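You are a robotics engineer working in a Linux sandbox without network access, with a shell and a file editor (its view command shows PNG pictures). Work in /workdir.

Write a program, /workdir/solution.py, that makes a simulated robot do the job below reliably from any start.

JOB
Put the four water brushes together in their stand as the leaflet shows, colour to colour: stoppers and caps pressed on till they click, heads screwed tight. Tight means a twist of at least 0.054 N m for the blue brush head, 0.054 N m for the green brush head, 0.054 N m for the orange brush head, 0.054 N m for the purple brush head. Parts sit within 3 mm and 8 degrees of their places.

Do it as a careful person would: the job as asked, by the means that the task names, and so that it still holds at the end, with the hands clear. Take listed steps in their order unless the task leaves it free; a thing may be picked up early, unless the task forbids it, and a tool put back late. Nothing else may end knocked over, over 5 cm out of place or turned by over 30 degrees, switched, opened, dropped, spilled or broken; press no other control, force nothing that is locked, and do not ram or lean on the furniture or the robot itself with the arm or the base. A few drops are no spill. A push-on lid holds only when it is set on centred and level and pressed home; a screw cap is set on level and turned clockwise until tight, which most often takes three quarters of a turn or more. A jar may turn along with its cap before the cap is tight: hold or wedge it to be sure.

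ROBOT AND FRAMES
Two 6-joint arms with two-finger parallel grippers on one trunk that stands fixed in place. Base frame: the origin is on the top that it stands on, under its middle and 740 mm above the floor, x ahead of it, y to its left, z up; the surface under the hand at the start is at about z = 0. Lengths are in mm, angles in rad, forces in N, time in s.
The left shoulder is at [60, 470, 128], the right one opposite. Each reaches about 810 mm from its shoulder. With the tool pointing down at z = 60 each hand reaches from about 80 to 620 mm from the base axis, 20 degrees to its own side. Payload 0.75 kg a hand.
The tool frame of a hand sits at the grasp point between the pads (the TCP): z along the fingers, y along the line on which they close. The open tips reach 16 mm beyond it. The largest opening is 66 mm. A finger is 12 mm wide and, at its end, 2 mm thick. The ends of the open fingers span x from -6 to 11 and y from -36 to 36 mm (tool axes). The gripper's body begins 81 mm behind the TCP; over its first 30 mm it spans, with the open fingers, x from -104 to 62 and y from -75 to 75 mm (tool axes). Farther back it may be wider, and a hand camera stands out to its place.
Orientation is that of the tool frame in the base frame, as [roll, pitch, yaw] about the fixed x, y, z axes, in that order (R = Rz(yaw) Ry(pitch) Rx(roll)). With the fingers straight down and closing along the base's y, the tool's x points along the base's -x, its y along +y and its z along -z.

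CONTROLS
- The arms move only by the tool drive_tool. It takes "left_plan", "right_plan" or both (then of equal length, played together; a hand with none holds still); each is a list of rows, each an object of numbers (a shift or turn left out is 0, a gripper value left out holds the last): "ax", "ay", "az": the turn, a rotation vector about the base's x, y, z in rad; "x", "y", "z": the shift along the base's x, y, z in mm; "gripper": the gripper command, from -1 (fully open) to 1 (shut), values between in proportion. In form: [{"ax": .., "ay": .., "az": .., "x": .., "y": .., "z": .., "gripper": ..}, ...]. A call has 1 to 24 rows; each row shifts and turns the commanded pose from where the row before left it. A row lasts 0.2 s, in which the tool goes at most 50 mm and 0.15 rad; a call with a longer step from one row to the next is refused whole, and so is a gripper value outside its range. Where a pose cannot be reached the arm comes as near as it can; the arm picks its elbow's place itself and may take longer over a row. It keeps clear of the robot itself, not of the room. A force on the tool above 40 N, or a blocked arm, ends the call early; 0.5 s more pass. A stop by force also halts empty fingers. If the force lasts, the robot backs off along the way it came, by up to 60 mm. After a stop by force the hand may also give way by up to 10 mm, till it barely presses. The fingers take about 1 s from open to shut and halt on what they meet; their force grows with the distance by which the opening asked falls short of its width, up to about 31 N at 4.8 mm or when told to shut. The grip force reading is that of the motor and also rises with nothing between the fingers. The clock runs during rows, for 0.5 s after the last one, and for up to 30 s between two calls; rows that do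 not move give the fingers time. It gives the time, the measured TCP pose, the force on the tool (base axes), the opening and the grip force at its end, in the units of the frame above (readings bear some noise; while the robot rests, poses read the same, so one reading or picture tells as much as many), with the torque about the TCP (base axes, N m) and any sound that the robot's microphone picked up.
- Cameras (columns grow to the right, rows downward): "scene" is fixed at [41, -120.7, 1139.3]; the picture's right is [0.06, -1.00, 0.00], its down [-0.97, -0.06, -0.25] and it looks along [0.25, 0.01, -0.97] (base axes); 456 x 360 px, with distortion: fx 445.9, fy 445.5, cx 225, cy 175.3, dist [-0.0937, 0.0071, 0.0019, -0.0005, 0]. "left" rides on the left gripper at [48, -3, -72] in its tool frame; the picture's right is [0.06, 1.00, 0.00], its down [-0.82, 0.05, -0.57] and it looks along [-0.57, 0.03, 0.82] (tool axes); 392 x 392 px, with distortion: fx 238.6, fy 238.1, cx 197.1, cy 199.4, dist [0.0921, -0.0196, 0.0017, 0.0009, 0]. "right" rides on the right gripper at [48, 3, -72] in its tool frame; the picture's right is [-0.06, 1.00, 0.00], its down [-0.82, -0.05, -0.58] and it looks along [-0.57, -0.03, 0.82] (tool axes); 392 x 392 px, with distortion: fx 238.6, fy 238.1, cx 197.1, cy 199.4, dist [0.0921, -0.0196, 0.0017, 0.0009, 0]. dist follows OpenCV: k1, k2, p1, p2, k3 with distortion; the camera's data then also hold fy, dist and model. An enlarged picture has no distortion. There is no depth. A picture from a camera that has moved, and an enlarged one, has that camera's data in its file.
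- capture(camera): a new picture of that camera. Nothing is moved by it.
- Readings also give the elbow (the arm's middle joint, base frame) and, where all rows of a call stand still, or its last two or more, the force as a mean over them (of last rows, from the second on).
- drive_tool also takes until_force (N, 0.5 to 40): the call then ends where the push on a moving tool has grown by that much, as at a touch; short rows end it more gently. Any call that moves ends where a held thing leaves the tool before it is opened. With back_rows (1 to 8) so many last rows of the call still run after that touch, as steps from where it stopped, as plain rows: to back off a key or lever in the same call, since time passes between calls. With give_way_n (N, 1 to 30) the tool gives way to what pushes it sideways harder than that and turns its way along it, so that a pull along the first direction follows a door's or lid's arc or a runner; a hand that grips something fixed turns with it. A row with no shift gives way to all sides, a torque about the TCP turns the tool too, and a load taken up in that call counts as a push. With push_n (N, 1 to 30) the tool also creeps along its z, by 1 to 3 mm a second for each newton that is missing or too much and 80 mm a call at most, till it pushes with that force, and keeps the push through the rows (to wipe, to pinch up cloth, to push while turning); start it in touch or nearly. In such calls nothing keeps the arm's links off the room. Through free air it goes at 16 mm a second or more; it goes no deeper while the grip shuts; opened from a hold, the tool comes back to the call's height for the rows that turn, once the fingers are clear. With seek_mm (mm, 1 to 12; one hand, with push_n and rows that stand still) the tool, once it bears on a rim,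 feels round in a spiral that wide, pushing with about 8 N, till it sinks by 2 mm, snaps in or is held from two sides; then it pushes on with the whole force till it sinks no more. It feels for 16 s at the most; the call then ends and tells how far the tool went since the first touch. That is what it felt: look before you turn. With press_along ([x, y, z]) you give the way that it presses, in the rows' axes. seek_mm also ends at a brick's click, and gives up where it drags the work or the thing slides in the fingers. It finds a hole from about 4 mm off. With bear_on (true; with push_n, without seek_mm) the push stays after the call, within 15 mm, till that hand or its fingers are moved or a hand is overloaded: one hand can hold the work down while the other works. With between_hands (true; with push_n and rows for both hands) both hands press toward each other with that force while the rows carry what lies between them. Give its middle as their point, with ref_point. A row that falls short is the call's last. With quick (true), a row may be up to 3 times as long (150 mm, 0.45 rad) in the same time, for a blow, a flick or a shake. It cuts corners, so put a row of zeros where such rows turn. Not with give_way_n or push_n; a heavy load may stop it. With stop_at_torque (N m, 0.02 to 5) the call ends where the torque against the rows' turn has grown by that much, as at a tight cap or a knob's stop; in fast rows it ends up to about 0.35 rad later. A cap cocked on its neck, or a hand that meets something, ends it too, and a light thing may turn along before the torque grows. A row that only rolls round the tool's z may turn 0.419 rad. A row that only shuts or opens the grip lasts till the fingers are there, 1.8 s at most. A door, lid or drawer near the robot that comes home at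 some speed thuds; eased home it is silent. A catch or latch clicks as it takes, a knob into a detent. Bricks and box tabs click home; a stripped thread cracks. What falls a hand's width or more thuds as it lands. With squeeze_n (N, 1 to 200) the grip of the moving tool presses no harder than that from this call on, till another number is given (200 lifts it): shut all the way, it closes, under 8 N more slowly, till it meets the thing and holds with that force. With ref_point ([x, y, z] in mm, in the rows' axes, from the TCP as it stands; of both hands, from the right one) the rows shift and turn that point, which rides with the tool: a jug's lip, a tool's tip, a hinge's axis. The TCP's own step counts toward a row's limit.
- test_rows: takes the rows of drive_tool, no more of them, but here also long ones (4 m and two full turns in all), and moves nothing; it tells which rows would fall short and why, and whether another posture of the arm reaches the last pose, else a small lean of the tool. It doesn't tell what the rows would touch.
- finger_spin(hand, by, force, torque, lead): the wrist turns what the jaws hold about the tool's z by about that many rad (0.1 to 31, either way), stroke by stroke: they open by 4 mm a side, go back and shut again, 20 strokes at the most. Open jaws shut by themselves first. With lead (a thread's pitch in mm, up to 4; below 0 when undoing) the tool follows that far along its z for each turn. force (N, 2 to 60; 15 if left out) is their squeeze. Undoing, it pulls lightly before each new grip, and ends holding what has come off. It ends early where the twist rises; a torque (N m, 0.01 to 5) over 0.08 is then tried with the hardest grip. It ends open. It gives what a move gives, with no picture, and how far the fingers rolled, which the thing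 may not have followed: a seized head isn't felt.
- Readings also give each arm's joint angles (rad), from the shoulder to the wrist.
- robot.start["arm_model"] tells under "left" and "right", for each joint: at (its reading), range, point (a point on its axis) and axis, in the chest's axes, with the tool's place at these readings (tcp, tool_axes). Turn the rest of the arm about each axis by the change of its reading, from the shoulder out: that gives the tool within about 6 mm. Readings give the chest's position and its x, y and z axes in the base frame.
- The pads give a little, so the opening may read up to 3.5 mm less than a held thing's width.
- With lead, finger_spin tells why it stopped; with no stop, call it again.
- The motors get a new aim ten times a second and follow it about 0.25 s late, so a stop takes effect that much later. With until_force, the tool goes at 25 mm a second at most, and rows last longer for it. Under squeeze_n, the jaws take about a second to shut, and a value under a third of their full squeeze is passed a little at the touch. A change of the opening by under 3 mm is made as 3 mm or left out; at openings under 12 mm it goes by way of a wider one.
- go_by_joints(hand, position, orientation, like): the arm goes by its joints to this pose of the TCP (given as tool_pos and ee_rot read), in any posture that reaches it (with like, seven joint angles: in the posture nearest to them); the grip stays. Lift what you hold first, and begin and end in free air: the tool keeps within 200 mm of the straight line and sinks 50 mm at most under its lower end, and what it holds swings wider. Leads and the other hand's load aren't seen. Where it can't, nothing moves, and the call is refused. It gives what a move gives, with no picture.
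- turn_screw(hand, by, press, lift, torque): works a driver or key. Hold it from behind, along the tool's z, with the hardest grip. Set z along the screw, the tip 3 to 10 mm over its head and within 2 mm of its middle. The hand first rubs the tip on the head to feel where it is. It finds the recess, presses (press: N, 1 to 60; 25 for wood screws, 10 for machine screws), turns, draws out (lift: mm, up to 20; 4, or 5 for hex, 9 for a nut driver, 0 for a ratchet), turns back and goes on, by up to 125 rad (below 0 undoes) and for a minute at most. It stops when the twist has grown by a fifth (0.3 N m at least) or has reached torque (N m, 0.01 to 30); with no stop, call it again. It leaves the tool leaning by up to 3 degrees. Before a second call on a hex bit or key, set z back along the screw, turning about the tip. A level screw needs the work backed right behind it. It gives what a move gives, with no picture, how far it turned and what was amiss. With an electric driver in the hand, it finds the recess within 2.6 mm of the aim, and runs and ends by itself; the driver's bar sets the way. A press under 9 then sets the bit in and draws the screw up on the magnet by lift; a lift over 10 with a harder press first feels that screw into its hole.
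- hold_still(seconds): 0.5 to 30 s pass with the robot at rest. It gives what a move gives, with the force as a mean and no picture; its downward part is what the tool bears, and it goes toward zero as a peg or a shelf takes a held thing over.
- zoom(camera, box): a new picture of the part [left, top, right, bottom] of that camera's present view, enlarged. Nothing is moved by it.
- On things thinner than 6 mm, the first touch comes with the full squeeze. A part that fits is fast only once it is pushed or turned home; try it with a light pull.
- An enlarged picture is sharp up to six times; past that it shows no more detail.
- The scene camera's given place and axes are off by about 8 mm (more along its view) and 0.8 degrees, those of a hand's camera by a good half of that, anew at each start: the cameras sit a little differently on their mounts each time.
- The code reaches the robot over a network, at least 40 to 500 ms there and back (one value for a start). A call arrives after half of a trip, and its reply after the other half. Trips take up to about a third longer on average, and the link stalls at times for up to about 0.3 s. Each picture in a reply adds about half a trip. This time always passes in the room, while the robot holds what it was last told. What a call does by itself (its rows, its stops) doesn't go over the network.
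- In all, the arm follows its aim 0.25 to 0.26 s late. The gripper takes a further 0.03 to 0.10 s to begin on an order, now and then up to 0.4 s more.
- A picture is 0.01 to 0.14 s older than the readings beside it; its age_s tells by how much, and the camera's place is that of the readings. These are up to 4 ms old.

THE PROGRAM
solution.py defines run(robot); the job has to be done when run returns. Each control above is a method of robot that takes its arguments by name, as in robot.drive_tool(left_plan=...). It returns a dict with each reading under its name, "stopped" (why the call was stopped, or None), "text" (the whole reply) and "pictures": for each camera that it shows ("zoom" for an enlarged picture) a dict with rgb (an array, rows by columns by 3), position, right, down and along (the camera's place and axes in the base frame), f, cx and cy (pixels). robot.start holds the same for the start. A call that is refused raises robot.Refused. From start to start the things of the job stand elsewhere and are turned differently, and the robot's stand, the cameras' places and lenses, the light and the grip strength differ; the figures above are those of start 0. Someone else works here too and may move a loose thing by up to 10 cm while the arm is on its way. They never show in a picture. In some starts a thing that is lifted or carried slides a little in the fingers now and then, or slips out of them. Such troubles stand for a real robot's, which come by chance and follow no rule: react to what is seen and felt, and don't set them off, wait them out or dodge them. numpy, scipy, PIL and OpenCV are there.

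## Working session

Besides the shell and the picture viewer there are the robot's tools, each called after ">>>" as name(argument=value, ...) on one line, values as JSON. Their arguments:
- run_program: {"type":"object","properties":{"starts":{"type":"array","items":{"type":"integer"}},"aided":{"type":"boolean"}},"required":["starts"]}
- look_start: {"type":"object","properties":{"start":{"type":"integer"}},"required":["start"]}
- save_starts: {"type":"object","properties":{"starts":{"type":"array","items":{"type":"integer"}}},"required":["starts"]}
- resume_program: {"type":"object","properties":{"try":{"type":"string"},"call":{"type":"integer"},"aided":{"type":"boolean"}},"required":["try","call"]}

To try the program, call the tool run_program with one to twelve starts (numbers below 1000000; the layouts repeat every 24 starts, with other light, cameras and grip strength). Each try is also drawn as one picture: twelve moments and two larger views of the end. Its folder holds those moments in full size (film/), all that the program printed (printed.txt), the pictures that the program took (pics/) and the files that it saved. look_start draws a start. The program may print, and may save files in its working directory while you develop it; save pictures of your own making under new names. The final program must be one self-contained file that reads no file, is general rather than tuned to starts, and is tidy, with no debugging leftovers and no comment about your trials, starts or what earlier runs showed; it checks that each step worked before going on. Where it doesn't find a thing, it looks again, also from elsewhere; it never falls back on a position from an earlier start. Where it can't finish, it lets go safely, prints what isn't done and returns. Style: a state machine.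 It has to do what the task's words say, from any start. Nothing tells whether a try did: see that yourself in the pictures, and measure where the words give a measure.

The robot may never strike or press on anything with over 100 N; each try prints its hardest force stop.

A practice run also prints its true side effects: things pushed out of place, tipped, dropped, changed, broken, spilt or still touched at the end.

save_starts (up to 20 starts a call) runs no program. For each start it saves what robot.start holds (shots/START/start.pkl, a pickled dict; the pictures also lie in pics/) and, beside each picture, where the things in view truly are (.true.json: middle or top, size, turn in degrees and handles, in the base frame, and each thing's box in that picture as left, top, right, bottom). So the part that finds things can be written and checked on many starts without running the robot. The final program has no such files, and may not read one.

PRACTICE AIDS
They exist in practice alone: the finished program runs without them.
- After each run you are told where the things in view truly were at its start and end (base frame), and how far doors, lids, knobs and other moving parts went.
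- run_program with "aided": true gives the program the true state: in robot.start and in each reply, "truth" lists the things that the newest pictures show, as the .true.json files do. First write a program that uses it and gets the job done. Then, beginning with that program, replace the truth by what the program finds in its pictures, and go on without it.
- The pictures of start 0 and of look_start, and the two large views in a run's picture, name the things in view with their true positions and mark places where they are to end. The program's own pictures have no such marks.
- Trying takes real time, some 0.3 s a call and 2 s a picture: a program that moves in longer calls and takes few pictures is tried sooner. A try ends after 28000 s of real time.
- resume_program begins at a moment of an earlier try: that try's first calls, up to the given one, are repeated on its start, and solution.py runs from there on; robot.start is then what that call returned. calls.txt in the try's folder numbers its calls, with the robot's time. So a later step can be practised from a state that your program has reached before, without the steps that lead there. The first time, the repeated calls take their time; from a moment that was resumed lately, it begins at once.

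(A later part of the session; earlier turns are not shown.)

```bash
cd /workdir/dev; cat src/f_arm.py src/y_debug.py
```

```text
# ---------------------------------------------------------------- one arm

class Trouble(Exception):
    """A step did not work out; the state machine decides what follows."""


class StandMoved(Trouble):
    """The stand is not where it was."""


class Arm:
    """An arm, with what is known about the gap between its readings and its true pose.

    'Motor' angles are those that the readings give; 'true' angles are those of the links.
    """
    ERROR_SPREAD = np.r_[[0.02, 0.012, 0.012, 0.04, 0.04, 0.04], [0.001, 0.002, 0.008, 0.008], [4.0] * 3, [0.007] * 3]
    GIVE = np.array([2.5, 2.5, 2.3, 9.5, 9.5, 20.0]) / 1000
    FRICTION = np.array([4.2, 2.4, 2.4, 1.8, 1.6, 4.0]) / 1000
    GEAR_FRICTION = 0.46

    def __init__(self, robot, side, world):
        start = robot.start
        self.robot, self.side, self.world = robot, side, world
        self.chain = Chain(start["arm_model"][side], start["chest position"])
        self.errors = np.zeros(len(self.ERROR_SPREAD))
        self.other = None
        self.load = None
        self.sounds = ""
        self.ball_cache = {}
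        self.read(start)
        picture = start["pictures"][side]
        self.lens = {key: picture[key] for key in ("f", "cx", "cy", "dist")}
        self.frame = np.array(picture["rgb"].shape[1::-1], float)
        self.mount = self.chain.forward(self.motor).inverse() * self.camera_pose(picture)
        self.command = self.motor - self.droop(self.motor)
        self.bias = np.zeros(6)
        self.swinging = False

    @staticmethod
    def camera_pose(picture):
        U, _, V = np.linalg.svd(np.array([picture["right"], picture["down"], picture["along"]], float).T)
        return Pose(U @ V, picture["position"])

    def read(self, reply):
        side = self.side
        tool = Pose(Rotation.from_euler("xyz", reply[side + "_ee_rot"]).as_matrix(), reply[side + "_tool_pos"])
        self.motor = self.chain.blend(tool, np.delete(np.array(reply[side + "_joint angles"], float), 2), 0.0007)
        self.opening = float(reply[side + "_opening"])
        self.force = np.array(reply.get(side + "_mean force", reply[side + "_contact_force"]), float)
        self.reply = reply

    # -- calibrated model

    def offsets(self, q, errors=None):
        errors = self.errors if errors is None else errors
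        return errors[:6] + np.r_[0, errors[6:10], 0] * self.chain.weight_torque(q)

    def true_angles(self, motor=None):
        motor = self.motor if motor is None else motor
        return motor + self.offsets(motor)

    def motor_angles(self, q):
        return q - self.offsets(q - self.errors[:6])

    def tool(self):
        return self.chain.forward(self.true_angles())

    def camera_mount(self, errors=None):
        return self.mount.nudged((self.errors if errors is None else errors)[10:])

    def camera(self, motor, errors):
        return self.chain.forward(motor + self.offsets(motor, errors)) * self.camera_mount(errors)

    # -- shape

    def hand_balls(self, opening=None):
        key = round(self.opening if opening is None else opening)
        if key not in self.ball_cache:
            self.ball_cache[key] = np.vstack([finger_balls(key), HAND_BALLS + [0, 0, 0, 4]])
        return self.ball_cache[key]

    def fingers(self):
        return [self.tool()(finger) for finger in finger_outline(self.opening)]

    def rods(self):
        tool, joints, _ = self.chain.links(self.true_angles())
        return [(joints[1], joints[2], 55), (joints[2], joints[3], 50), (joints[3], tool.p, 50),
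                (tool([0, -60, -85]), tool([0, 60, -85]), 35), (tool([50, 0, -85]), tool([-100, 0, -115]), 35)]

    # -- pictures

    def look(self, points=None, margin=0.0):
        """A picture of the hand camera: all of its view, or enlarged to the given points."""
        if self.swinging:
            self.call("hold_still", seconds=0.5)
        box = np.r_[0, 0, self.frame]
        if points is not None:
            local = (self.tool() * self.camera_mount()).local(points)
            flat = local[:, :2] / np.maximum(local[:, 2:], 1.0)
            pixels = flat * (1 + self.lens["dist"][0] * np.minimum((flat ** 2).sum(1, keepdims=True), 1.5))
            pixels = np.clip(pixels * self.lens["f"] + [self.lens["cx"], self.lens["cy"]], 0, self.frame)
            half = np.ptp(pixels, axis=0).max() / 2 + margin * self.lens["f"] / max(local[:, 2].mean(), 40)
            half = np.clip(half, self.frame.min() / 12, self.frame.min() / 2)
            middle = np.clip((pixels.min(0) + pixels.max(0)) / 2, half, self.frame - half)
            box = np.r_[middle - half, middle + half]
        reply = self.robot.zoom(camera=self.side, box=[int(round(v)) for v in box])
        picture = reply["pictures"]["zoom"]
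        self.motor = self.chain.blend(self.camera_pose(picture) * self.mount.inverse(), self.motor, 0.002)
        view = View(picture, self.tool() * self.camera_mount(), self.tool(), self.opening)
        view.arm, view.motor = self, self.motor.copy()
        DBG.view(view, picture, reply)  #DBG
        return view

    # -- motion

    def call(self, name, **arguments):
        reply = getattr(self.robot, name)(**arguments)
        self.read(reply)
        lines = reply["text"].splitlines()
        self.sounds += "".join(line for line in lines if line.startswith("heard"))
        reply["stopped"] = reply["stopped"] or next((line for line in lines if "out of reach" in line), None)
        self.swinging = name == "go_by_joints"
        DBG.call(self, name, arguments, reply)  #DBG
        return reply

    def droop(self, motor):
        return self.GIVE * self.chain.weight_torque(motor)

    def friction(self, motor):
        return self.FRICTION + self.GEAR_FRICTION * np.abs(self.droop(motor))

    def forget_command(self):
        """After the robot has moved its aim by itself, takes the aim to be that of an arm at rest."""
        self.command, self.bias = self.motor - self.droop(self.motor), np.zeros(6)

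    def swing(self, q):
        """Goes by the joints to true angles q, to within the joints' friction."""
        motor = self.motor_angles(q)
        command = np.clip(motor - self.droop(motor), self.chain.low + 0.01, self.chain.high - 0.01)
        tool = self.chain.forward(command)
        try:
            reply = self.call("go_by_joints", hand=self.side, position=tool.p.tolist(),
                              orientation=Rotation.from_matrix(tool.R).as_euler("xyz").tolist(),
                              like=np.insert(command, 2, 0).tolist())
        except self.robot.Refused as refusal:
            raise Trouble(f"the arm refused a move ({refusal})")
        if reply["stopped"] or np.abs(self.motor - motor).max() > 0.12:
            self.forget_command()
            raise Trouble(f"a move fell short ({reply['stopped']})")
        self.command, self.bias = command, np.zeros(6)

    def play(self, commands, **options):
        """Sends joint commands as rows; the last row rests."""
        poses = [self.chain.forward(q) for q in [self.command, *commands]]
        rows = [dict(zip(("x", "y", "z", "ax", "ay", "az"), np.r_[b.p - a.p, turn_of(b.R @ a.R.T)].tolist()))
                for a, b in zip(poses, poses[1:])]
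        reply = self.call("drive_tool", **{self.side + "_plan": rows + [{"x": 0}]}, **options)
        self.command = commands[-1]
        if reply["stopped"]:
            self.forget_command()
        return reply

    def glide(self, goal, pace=40.0, free=True, **options):
        """Moves the tool straight to a pose at pace mm/s; each joint's command leads by its friction."""
        start, q = self.tool(), self.true_angles()
        step = start.step_to(goal)
        count = int(np.clip(np.ceil(max(norm(step[:3]) / (0.2 * pace), norm(step[3:]) / 0.06)) + 1, 2, 22))
        path = [self.motor]
        for t in np.arange(1, count + 1) / count:
            q = self.chain.nearest(start.nudged(step * (1.5 * t - 0.5 * t ** 3)), q)
            if q is None:
                raise Trouble("a pose is out of reach")
            path.append(self.motor_angles(q))
        commands, way = [], np.zeros(6)
        for before, now in zip(path, path[1:]):
            moving = np.abs(now - before) > 0.0008 / count
            way = np.where(moving, np.sign(now - before), way)
            commands.append(now - self.droop(now) + self.bias + way * self.friction(now))
        reply = self.play(commands, **options)
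        if free:
            if reply["stopped"]:
                raise Trouble(f"a move was stopped ({reply['stopped']})")
            self.bias += 0.5 * np.clip(path[-1] - self.motor, -0.008, 0.008) * (way != 0)
        return reply

    def settle(self, goal, point, across, upward, tries=6):
        """Glides until a point of the tool is that near to its place, sideways and in height."""
        for k in range(tries + 1):
            miss = goal(point) - self.tool()(point)
            DBG.miss.append((k, miss))  #DBG
            if norm(miss[:2]) < across * (1 + 0.15 * k) and abs(miss[2]) < upward and norm(self.tool().step_to(goal)[3:]) < 0.02:
                return True
            if k < tries:
                self.glide(goal)
        return False

    def push(self, goal, point, force):
        """Aims at a pose and, beyond it, as far as makes a point bear on what it touches with a force."""
        q = self.chain.nearest(goal, self.true_angles())
        if q is None:
            raise Trouble("a pose is out of reach")
        motor = self.motor_angles(q)
        torque = self.chain.jacobian(q).T @ np.r_[force, np.cross(point - goal.p, force)] / 1000
        command = motor - self.droop(motor) + self.GIVE * torque + np.tanh(torque / 0.5) * self.FRICTION
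        steps = np.linspace(self.command, command, 7)[1:]
        return self.play([*steps, command])

    def relax(self):
        """Takes the strain out of the joints."""
        self.play(np.linspace(self.command, self.motor - self.droop(self.motor), 4)[1:])

    def twist(self, angle, step, **options):
        """Rolls the hand about its z by the last joint alone; returns how far it went and why it stopped."""
        start, roll = self.motor[5], np.eye(6)[5] * self.chain.sign[5]
        rows = min(23, int(np.ceil(abs(angle) / step)))
        reply = self.play([self.command + roll * a for a in np.linspace(0, angle, rows + 1)[1:]], **options)
        return (self.motor[5] - start) * roll[5], reply["stopped"]

    def set_opening(self, opening):
        if abs(opening - self.opening) > 1.5:
            self.call("drive_tool", **{self.side + "_plan": [{"gripper": float(np.clip(1 - opening / 33, -1, 1))}]})

    def shut(self, force):
        self.call("drive_tool", **{self.side + "_plan": [{"gripper": 1.0}, {"x": 0}, {"x": 0}]}, squeeze_n=force)

    def way_is_clear(self, start, goal, gap):
        """Whether the straight way in joint space keeps the gap, or as much of it as its ends have."""
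        ends = [self.chain.forward(q).p for q in (start, goal)]
        own = [self.world.clearance(self, q) for q in (start, goal)]
        steps = int(np.ceil(np.abs((goal - start) * [550, 550, 450, 220, 220, 120]).sum() / 22))
        for t in sorted(np.arange(1, steps) / steps, key=lambda t: abs(t - 0.5)):
            q = start + t * (goal - start)
            p = self.chain.forward(q).p
            need = min([gap] + [0.65 * o - 1 + 0.08 * norm(p - end) for o, end in zip(own, ends)])
            if self.world.clearance(self, q) < need:
                return False
        return True

    def lifted(self, q, height):
        """A posture above q, drawn in towards the shoulder where it has to be."""
        tool = self.chain.forward(q)
        inward = unit((self.chain.shoulder - tool.p) * [1, 1, 0])
        for draw in (0, 40, 90, 150):
            found = self.chain.nearest(tool.shifted(height * Z + draw * inward), q)
            if found is not None and self.chain.room(found) > 0.03 and self.world.clearance(self, found) > 15:
                return found
        return None

    def route(self, goal, gap):
        """Postures to go through, the goal last, or None."""
        start = self.true_angles()
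        if self.way_is_clear(start, goal, gap):
            return [goal]
        ups, downs = ([v for v in (self.lifted(q, h) for h in (70, 150, 240)) if v is not None] for q in (start, goal))
        middles = [v for v in (self.lifted((start + goal) / 2, h) for h in (60, 140, 240)) if v is not None]
        hubs = [np.r_[q[0], -0.35, 1.55, q[3:]] for q in ((start + goal) / 2, goal, start)]
        known = {}

        def clear(a, b):
            key = (id(a), id(b))
            if key not in known:
                known[key] = self.way_is_clear(a, b, gap)
            return known[key]

        options = itertools.chain(([v] for v in middles + ups + downs + hubs), itertools.product(ups, downs),
                                  itertools.product(ups, hubs, downs))
        for vias in options:
            way = [start, *vias, goal]
            if all(self.world.clearance(self, v) > 15 for v in vias) and all(map(clear, way, way[1:])):
                return way[1:]
        return None

    def travel(self, goals):
        """Goes to the first of the given postures that it can get to."""
        for goal in itertools.islice(goals, 6):
            way = self.route(goal, 22) or self.route(goal, 12)
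            if way is None:
                continue
            try:
                for q in way:
                    self.swing(q)
                return goal
            except Trouble as trouble:
                DBG.say("travel:", trouble)  #DBG
                if "refused" not in str(trouble):
                    raise
        raise Trouble("no clear way")

    def visit(self, goals):
        """Travels after the other arm has made room."""
        self.other.park()
        return self.travel(goals)

    def effort(self, q):
        return float(np.abs(q - self.true_angles()) @ [1, 1, 1, 0.45, 0.45, 0.3] + 0.25 * abs(q[3]))

    def look_postures(self, target, distance, directions, raised=0.3, rolls=range(0, 360, 30), gap=25):
        """Clear postures in which the camera looks at a target, best first.

        directions: (way of looking, cost) pairs. raised: how far above the picture's middle the target is.
        """
        mount, found = self.camera_mount().inverse(), []
        for direction, cost in directions:
            for roll in rolls:
                R = frame_along(direction, X) @ rot_z(rad(roll)) @ rot_x(-raised)
                tool = Pose(R, target - distance * unit(direction)) * mount
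                found += [(cost + self.effort(q), q) for q in self.chain.postures(tool, 0.15)]
        for _, q in sorted(found, key=lambda item: item[0]):
            if self.world.clearance(self, q) > gap:
                yield q

    def park(self):
        """Moves the arm out of the other one's way."""
        home = np.array([0.12, -0.3, 1.65, 0, 1.75, 0.1])
        if np.abs(self.true_angles() - home)[:3].max() > 0.1:
            self.travel([home])


def downward(most, cost=2.0):
    """Ways of looking down, with a cost that grows with the slant."""
    return [(-Z, 0.0)] + [(rot_z(a) @ rot_y(s) @ -Z, cost * s) for s in np.arange(0.2, most + 0.01, 0.2)
                          for a in rad(np.arange(0, 360, 45))]


class Calibration:
    """Fits the joint and camera errors of both arms, and the stand's pose, to sightings of the stand."""

    def __init__(self, world):
        self.world = world
        self.sightings = []
        self.places = []

    def add(self, view, fit, moved=False):
        if moved or not self.places:
            self.places.append(np.r_[fit.pose.p[:2], yaw_of(fit.pose)])
        floor = np.diag(np.repeat([0.3, 0.0012], 3) ** 2)
        covariance = np.linalg.inv(fit.information + np.diag(np.repeat([30, 0.2], 3) ** -2.0)) + floor
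        whiten = np.linalg.cholesky(np.linalg.inv(covariance)).T
        self.sightings.append((view.arm, view.motor, view.camera.inverse() * fit.pose, whiten, len(self.places) - 1))

    def update(self, view, fit):
        """Takes in a sighting; one that does not agree with the others shows that the stand was moved."""
        self.add(view, fit)
        if self.solve()[-1] > 14 and len(self.sightings) > 3:
            DBG.say("stand moved?", self.solve())  #DBG
            self.sightings.pop()
            self.add(view, fit, moved=True)
            self.solve()

    def misfits(self, x):
        arms = self.world.arms
        n = len(Arm.ERROR_SPREAD)
        errors = {arm: x[i * n:(i + 1) * n] * Arm.ERROR_SPREAD for i, arm in enumerate(arms)}
        places = [flat_pose(*place) for place in x[2 * n:].reshape(-1, 3)]
        return np.array([whiten @ (arm.camera(motor, errors[arm]) * seen).step_to(places[place])
                         for arm, motor, seen, whiten, place in self.sightings])

    def solve(self):
        """Returns how badly each sighting agrees with the result, in standard deviations."""
        arms, n = self.world.arms, len(Arm.ERROR_SPREAD)

        def residuals(x):
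            misfits = self.misfits(x)
            soften = (1 + (misfits ** 2).sum(1, keepdims=True) / 30) ** -0.4
            return np.r_[(misfits * soften).ravel(), x[:2 * n]]

        x = np.concatenate([arm.errors / Arm.ERROR_SPREAD for arm in arms] + self.places)
        x = least_squares(residuals, x, x_scale="jac", ftol=1e-4, max_nfev=25).x
        for i, arm in enumerate(arms):
            arm.errors = x[i * n:(i + 1) * n] * Arm.ERROR_SPREAD
        self.places = list(x[2 * n:].reshape(-1, 3))
        self.world.move_stand(flat_pose(*self.places[-1]))
        return norm(self.misfits(x), axis=1)


class Debug:
    def __init__(self):
        self.n = 0; self.truth = {}; self.time = 0; self.calls = 0; self.tag = ''; self.t0 = time.time(); self.moves = []; self.miss = []
    def say(self, *a):
        with np.printoptions(precision=2, suppress=True, linewidth=200):
            print(f"[{self.time:.0f}s c{self.calls} v{self.n}]", *[f'{x:.2f}' if isinstance(x, float) else x for x in a], flush=True, file=open('log.txt', 'a'))
    def take(self, reply):
        if getattr(self, 'pending', None):
            arm, *rest = self.pending; self.pending = None
            pickle.dump((arm.side, arm.command.copy(), *rest), open('trace.pkl', 'ab'))
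        self.calls += 1
        for t in reply.get('truth') or []: self.truth[t['name']] = t
    def view(self, view, picture, reply):
        self.take(reply); self.n += 1; view.n = self.n
        os.makedirs('v', exist_ok=True)
        pickle.dump(dict(picture={k: picture[k] for k in picture.keys()}, side=view.arm.side, motor=view.motor, opening=view.arm.opening, camera=(view.camera.R, view.camera.p),
                         tool=(view.tool.R, view.tool.p), truth=reply.get('truth'), tag=self.tag, time=self.time, errors=view.arm.errors.copy()), open(f'v/{self.n:04d}.pkl', 'wb'))
    def call(self, arm, name, arguments, reply):
        self.take(reply); self.time = reply['time']
        self.pending = (arm, name, arm.motor.copy(), arm.force.copy(), np.array(reply[arm.side + '_moment']), self.tag, self.calls)
        extra = [l for l in reply['text'].split('\n') if not l.startswith(('left_', 'right_', 'chest', 'time', 'truth', 'right joints', 'left joints', 'stops so far', 'hardest press'))]
        if extra: self.say('   reply', name, arm.side, [e.replace('; the commanded pose is now the measured one', '') for e in extra])
    def dump(self, name, obj):
        pickle.dump(obj, open(name + '.pkl', 'wb'))
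    def versus(self, part, pose):
        t = self.truth.get(part.colour + (' ' if part.kind == 'stopper' else ' brush ') + part.kind)
        return part.ends(pose).mean(0) - t['centre'] if t else part.ends(pose).mean(0)
    def state(self, job, state):
        self.tag = f"{state.name} {job.part.name if job.part else ''}"
        self.say('==', self.tag, f'(real {time.time() - self.t0:.0f} cpu {time.process_time():.0f})')
        os.makedirs('ck', exist_ok=True)
        class P(pickle.Pickler):
            def persistent_id(_, o):
                if o is job.robot: return 'robot'
                if isinstance(o, type) and globals().get(o.__name__) is o: return o.__name__
        for v in job.views: v.maps = {}
        P(open(f'ck/{self.calls:04d}_{state.name}.pkl', 'wb')).dump((job, state.name, self.calls, self.n, self.time, self.truth))
        if self.stop and self.stop(job, state): raise StopIteration
    @staticmethod
    def load(path, robot=None):
        class U(pickle.Unpickler):
            def persistent_load(_, name): return robot if name == 'robot' else globals()[name]
        job, state, DBG.calls, DBG.n, DBG.time, DBG.truth = U(open(path, 'rb')).load()
        w = job.world; filled = w.stand_shape.filled; w.stand_shape = StandShape(); w.stand_shape.filled = filled; w.board_shape = BoardShape()
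        for p in w.parts.values():
            new = Part(p.kind, p.colour)
            for k, v in vars(new).items():
                if k not in vars(p) or k in ('pieces', 'seams', 'drums', 'length', 'radius', 'middle'): setattr(p, k, v)
        for a in w.arms: a.ball_cache = {}
        return job, State[state]
    def launch(self, robot):
        self.stop = globals().get('STOP')
        if 'RESUME' in globals(): job, state = self.load(RESUME, robot)
        else: job, state = Job(robot), State.CALIBRATE
        try: globals().get('MAIN', Job.run)(job, state)
        except StopIteration: pass
        except Exception:
            import traceback; self.say('CRASH', traceback.format_exc()); raise
DBG = Debug()
```

```bash
cd /workdir/dev; cat src/h_eyes.py
```

```text
# ---------------------------------------------------------------- finding and measuring things

class Eyes:
    """Takes pictures with the hand cameras and keeps the world up to date with them."""
    STAND_LOOKS = ((0, 75, 260, 0), (45, 50, 220, 0), (-45, 50, 220, 0), (0, 40, 190, 0), (0, 70, 220, 90),
                   (30, 80, 220, 180), (-30, 70, 220, -90), (-20, 55, 230, 150), (20, 35, 240, 30))

    def __init__(self, world):
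        self.world = world
        self.calibration = Calibration(world)
        self.leads = []

    def look_down(self, arm, target, distance, margin, directions=None):
        """A picture of a point's surroundings from above."""
        arm.visit(arm.look_postures(target, distance, directions or downward(0.6), 0.42))
        return arm.look(None if margin is None else target[None], margin)

    # -- the stand

    def spot_stand(self, arm):
        """A view that shows the stand, and its fit there."""
        world = self.world
        spots = [world.stand([0, 0, 46])] if world.stand else []
        for spot in spots + [np.array([x, y, 46.0]) for y in (0, 150, -150, 300, -300) for x in (280, 400, 180)]:
            try:
                view = self.look_down(arm, spot, 340, None)
            except Trouble:
                continue
            fit = fit_stand(view, world.stand_shape, world.stand)
            if fit:
                return view, fit
        raise Trouble("the stand is not to be seen")

    def stand_postures(self, arm, azimuth, dip, distance, roll):
        """Clear postures in which the camera looks at the stand about as asked (in degrees), best first."""
        target, found = self.world.stand([0, -4, 40]), []
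        radial = np.arctan2(*(target - arm.chain.shoulder)[1::-1])
        for a, d, r in itertools.product((0, -15, 15), (0, -8, 8), (0, -25, 25)):
            R = pointing(radial + rad(azimuth + a), rad(dip + d), rad(roll + r))
            tool = Pose(R @ rot_z(np.pi / 2) @ rot_x(-0.35), target - distance * R[:, 2]) * arm.camera_mount().inverse()
            found += [(abs(a) + abs(d) + abs(r) + 10 * arm.effort(q), q) for q in arm.chain.postures(tool, 0.15)]
        for _, q in sorted(found, key=lambda item: item[0]):
            if self.world.clearance(arm, q) > 20:
                yield q

    def sight_stand(self, arm, looks):
        """Looks at the stand from several sides; returns how often it was seen."""
        world, count = self.world, 0
        for look in looks:
            try:
                arm.visit(self.stand_postures(arm, *look))
            except Trouble:
                continue
            view = arm.look()
            fit = fit_stand(view, world.stand_shape, world.stand)
            if fit:
                self.calibration.update(view, fit)
                count += 1
        return count

    def calibrate(self, arm):
        """Fits the arm's errors to how the stand looks from many sides."""
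        if self.world.stand is None:
            self.locate_stand(arm)
        if self.sight_stand(arm, self.STAND_LOOKS) < 5:
            self.world.stand = None
            raise Trouble("too few sightings of the stand")
        DBG.say("calibrated", arm.side, self.calibration.solve(), arm.errors * 1000, self.world.stand.p, np.degrees(yaw_of(self.world.stand)))  #DBG

    def locate_stand(self, arm):
        """Finds the stand anew; the parts that stand in it go with it."""
        self.calibration.add(*self.spot_stand(arm), moved=True)
        self.calibration.solve()
        DBG.say("stand at", self.world.stand.p, np.degrees(yaw_of(self.world.stand)))  #DBG

    # -- loose parts

    def survey(self, offset=(0, 0, 0)):
        """Pictures of all the table."""
        views = []
        for arm, rows in zip(self.world.arms, ((290, 110), (-80, -260, -440))):
            for k, y in enumerate(rows):
                for x in (170, 335, 490)[::1 if k % 2 else -1]:
                    try:
                        views.append(self.look_down(arm, np.array([x, y, 10.0]) + offset, 340, 135))
                    except Trouble:
                        continue
        return views

    def note(self, views):
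        """Brings the loose parts up to date; patches of colour that are not understood become leads."""
        world, sightings, fresh = self.world, [], []
        views = [world.table_view(view) for view in views]
        for view, colour in itertools.product(views, COLOURS):
            parts = [part for part in world.parts.values() if part.colour == colour and not (part.placed or part.holder)]
            if parts:
                sightings += [(fit.share * in_sight, part, world.rested(part, fit.pose, view.camera.p))
                              for part, fit, in_sight in spot_parts(view, parts, world.level_at)]

        def there(others, part, pose, within):
            middle = part.centre(pose)[None]
            return [other for other in others if other.colour == part.colour and other.distance(middle)[0] < within]

        for part in world.loose():
            if any(view.sees(np.vstack(part.corners())[None]).all() for view in views):
                if not any(there([part], seen, pose, 12) for _, seen, pose in sightings):
                    DBG.say("gone:", part.name)  #DBG
                    part.pose = None
        for score, part, pose in sorted(sightings, key=lambda sighting: -sighting[0]):
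            if score > 0.5 and part not in fresh and not there(fresh, part, pose, 2):
                for other in there(world.loose(), part, pose, -1):
                    other.pose = None
                part.pose = pose
                fresh.append(part)
            elif not there(world.loose(), part, pose, 8):
                self.leads.append((part.colour, part.centre(pose)))
        DBG.say("noted", [p.name for p in fresh] if len(fresh) < 6 else len(fresh), "unknown", [p.name for p in world.parts.values() if p.where() is None], "leads", len(self.leads))  #DBG

    def search(self, part, near):
        """Looks for a part near a point, then wherever its colour was seen, then all over the table."""
        world = self.world

        def follow_leads():
            for _ in range(8):
                points = [point for colour, point in self.leads if colour == part.colour]
                if part.pose is not None or not points:
                    break
                point = points[-1]
                self.glance(point, 220, 70)
                self.leads = [lead for lead in self.leads if lead[0] != part.colour or norm(lead[1] - point) > 30]

        if near is not None:
            self.glance(near * [1, 1, 0], 340, 150)
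        follow_leads()
        if part.pose is None:
            self.note(self.survey(np.array([-35, 70, 0]) * (-1) ** part.failures))
            follow_leads()
        if part.pose is None:
            raise Trouble(f"the {part.name} is not to be seen")

    def glance(self, point, distance, margin):
        """Notes what lies round a point, if an arm can look there."""
        try:
            self.note([self.look_down(self.world.nearest_arm(point), point, distance, margin)])
        except Trouble:
            pass

    def inspect(self, part):
        """Measures a loose part and its neighbours in two close views, which it returns."""
        world = self.world
        arm, margin, distance = world.nearest_arm(part.centre()), part.length / 2 + 28, 155 + 0.8 * part.length
        for _ in range(3):
            target = part.ends().mean(0)
            first = self.look_down(arm, target, distance, margin)
            self.note([first])
            if part.pose is None:
                raise Trouble(f"the {part.name} is not where it was")
            if norm(part.ends().mean(0) - target) < 22:
                break
        target = part.ends().mean(0)
        ways = [(way, cost + 0.5 * abs(way @ part.pose.axis)) for way, cost in downward(0.8, 0.5)
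                if angle_between(way, target - first.camera.p) > 0.45]
        views = [first, self.look_down(arm, target, distance, margin, ways)]
        near = [other for other in world.loose() if other is part or other.distance(target[None])[0] < margin]
        for other in sorted(near, key=lambda other: other is part):
            fit = measure_part(other, [world.view_of(view, other.centre(), [other]) for view in views], world.level_at)
            DBG.say("measured", other.name, fit.share, fit.count, DBG.versus(other, fit.pose), fit.pose.axis)  #DBG
            if fit.share > 0.55 and fit.count > 30:
                other.pose = fit.pose
            elif other is part:
                self.leads.append((part.colour, target))
                part.pose = None
                raise Trouble(f"the {part.name} does not look right")
        height = world.height_of(part, part.pose)
        DBG.say("height", height)  #DBG
        if abs(height) < 6:
            for other in near:
                other.pose = other.pose.shifted(-height * Z)
        return views

    def aim_at(self, arm, part, views):
        """A loose part's pose as the arm sees it from just above, with the help of earlier views."""
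        view = arm.look(part.ends(), 14)
        views = [self.world.view_of(view, part.centre(), [part]) for view in views + [view]]
        start = fit_pose(part, views[:-1], part.pose, (4, 4, 4, 0.05, 0.05, 0.01), (3, 2, 1)).pose
        spread = np.diag([4.0, 4.0, 0.7]) ** 2
        spread = np.block([[start.R.T @ spread @ start.R, np.zeros((3, 3))], [np.zeros((3, 3)), 0.01 ** 2 * np.eye(3)]])
        fit = fit_pose(part, views[-1:], start, spread, (6, 4, 3, 2, 1, 1))
        DBG.say("aimed", part.name, fit.share, fit.count, fit.pose.p - start.p, start.p - part.pose.p)  #DBG
        if fit.share < 0.5 or fit.count < 20:
            raise Trouble(f"the {part.name} has moved")
        return fit.pose

    # -- parts at the stand

    def watch(self, arm, part, earlier):
        """Brings an arm to where it sees a part's place from the side, across the lines of sight from earlier points."""
        world, found = self.world, []
        target = world.seat(part)((ENTRY[part.kind] + 8) * Z)
        others = [other for other in world.known() if other.placed and other.colour != part.colour]
        hand = arm.other.hand_balls()
        hand = np.column_stack([arm.other.tool()(hand[:, :3]), hand[:, 3]])
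        for azimuth, dip in itertools.product(rad(np.arange(0, 360, 15)), (12, 25, 40)):
            way = pointing(azimuth, rad(dip))[:, 2]
            across = min(abs(np.sin(azimuth - np.arctan2(*(target - point)[1::-1]))) for point in earlier)
            line = target - np.outer(np.arange(24, 200, 8), way)
            hidden = (any(other.distance(line).min() < 10 for other in others)
                      or (norm(line[:, None] - hand[:, :3], axis=2) - hand[:, 3]).min() < 5)
            if across > 0.45:
                found.append((way, 4 * hidden + 4 * (1 - across) + abs(dip - (35 if part.kind == "barrel" else 12)) / 20))
        arm.set_opening(66)
        arm.travel(itertools.chain.from_iterable(
            itertools.islice(arm.look_postures(target, distance, found, 0.25, gap=18), 2) for distance in (190, 250, 320)))

    def side_view(self, arm, part):
        """A view of a part and its place."""
        seat = self.world.seat(part)
        points = np.vstack([part.ends(part.where() or seat), seat((15 if part.kind == "barrel" else -22) * Z)])
        return arm.look(points, 20 if part.kind == "barrel" else 12)

    def two_sides(self, arm, part, earlier):
        """Views of a part and its place from two sides, or from as many as the arm can get to."""
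        views = []
        for _ in range(2):
            try:
                self.watch(arm, part, [views[0].camera.p if views else earlier])
            except Trouble:
                if not views:
                    raise
                break
            views.append(self.side_view(arm, part))
        return views

    def place_body(self, part, views):
        """What a part goes into or onto: the stand, or the lower parts of its brush."""
        world, below = self.world, self.world.below(part)
        views = [world.view_of(view, world.seat(part)(ENTRY[part.kind] * Z), below) for view in views]
        if not below:
            brushes = [corners for other in world.parts.values() if other.holder or other.placed
                       for corners in other.corners(other.where())]
            views = [view.without(brushes, 1.5) for view in views]
            return Body(world.stand_shape, views, world.stand, (2, 2, 1, 0.002, 0.002, 0.01))
        barrel = below[0]
        upright = Pose(rot_z(yaw_of(barrel.pose)), barrel.ends()[1] - barrel.length * Z)
        return Body(world.stack(below), views, barrel.pose, (2, 2, 1, 0.01, 0.01, 0.04), upright)

    def take_place(self, part, fit):
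        """Brings the stand, or a part's brush, up to date with a fit; returns the part's seat."""
        world = self.world
        if fit.share < 0.45:
            raise StandMoved(f"the place of the {part.name} is not where it was")
        if part.kind != "barrel":
            world.move_brush(part.colour, fit.pose)
            return world.seat(part)
        world.move_stand(flat_pose(*fit.pose.p[:2], yaw_of(fit.pose)))
        return world.seat(part).shifted(fit.pose.p[2] * Z)

    def measure_held(self, part, views):
        """Brings a held part's pose in the fingers up to date, and returns its seat; the first view is the holder's."""
        hand, pads = part.holder.tool(), Pose(p=[PAD_MIDDLE, 0, 10])
        centre = part.grip.local(pads.p)[2] * Z
        prior = hand * part.grip.shifted(-part.grip(centre)[1] * Y)
        lever = np.eye(6)
        lever[:3, 3:] = np.cross(centre, np.eye(3)).T
        spread = lever @ np.diag([0.7, 3, 3, 0.15, 0.03, 0.02]) ** 2 @ lever.T
        masked = [self.world.view_of(view, part.centre(prior), [part]) for view in views]
        slacks, best = [0.0] + [1.5] * (len(views) - 1), None
        for pivot, slide in itertools.product(rad((0, 15, -15, 30, -30, 50, -50)), (0, 8, -8)):
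            start = hand * pads * Pose(rot_y(pivot)) * pads.inverse() * hand.inverse() * prior * Pose(p=slide * Z)
            fit = fit_together([Body(part, masked, start, spread)], (5, 3, 2, 1), slacks)[0]
            if best is None or (fit.share > best.share + 0.05 and fit.count > 0.7 * best.count):
                best = fit
            if best.share > 0.7:
                break
        part.grip = hand.inverse() * best.pose if best.share > 0.45 else part.grip
        bodies = [Body(part, masked, part.where(), spread), self.place_body(part, views)]
        held, place = fit_together(bodies, (5, 3.5, 2, 1, 0.7), slacks)
        DBG.say("held", held.share, held.count, prior.step_to(held.pose) * [1, 1, 1, 57, 57, 57], "place", place.share, place.count, bodies[1].start.step_to(place.pose) * [1, 1, 1, 57, 57, 57], "slack", DBG.slack[1:].ravel())  #DBG
        if held.share < 0.45:
            raise Trouble(f"the {part.name} is not seen in the fingers")
        part.grip = hand.inverse() * held.pose
        return self.take_place(part, place)

    def measure_set(self, part, views):
        """A set part's seat, and its pose or None if it is not near that."""
        world = self.world
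        seat, slacks = world.seat(part), [1.0] * len(views)
        part.pose = seat
        masked = [world.view_of(view, part.centre(), [part]) for view in views]
        shape, place = Shape(part.colour, part.pieces, part.seams, StandShape.TOP + 2), self.place_body(part, views)
        options = [fit_together([Body(shape, masked, seat.shifted(rise * Z), (2, 2, 5, 0.04, 0.04, 0.03)), place],
                                (4, 3, 2, 1, 0.7), slacks) for rise in (0, 5, 11)]
        own, place = max(options, key=lambda fits: fits[0].share + fits[1].share)
        DBG.say("seating", part.name, own.share, own.count, "place", place.share, place.count)  #DBG
        seat = self.take_place(part, place) if own.share < 0.45 or place.share > 0.45 else seat
        DBG.say("sits", seat.step_to(own.pose) * [1, 1, 1, 57, 57, 57])  #DBG
        return seat, own.pose if own.share > 0.45 else None
```

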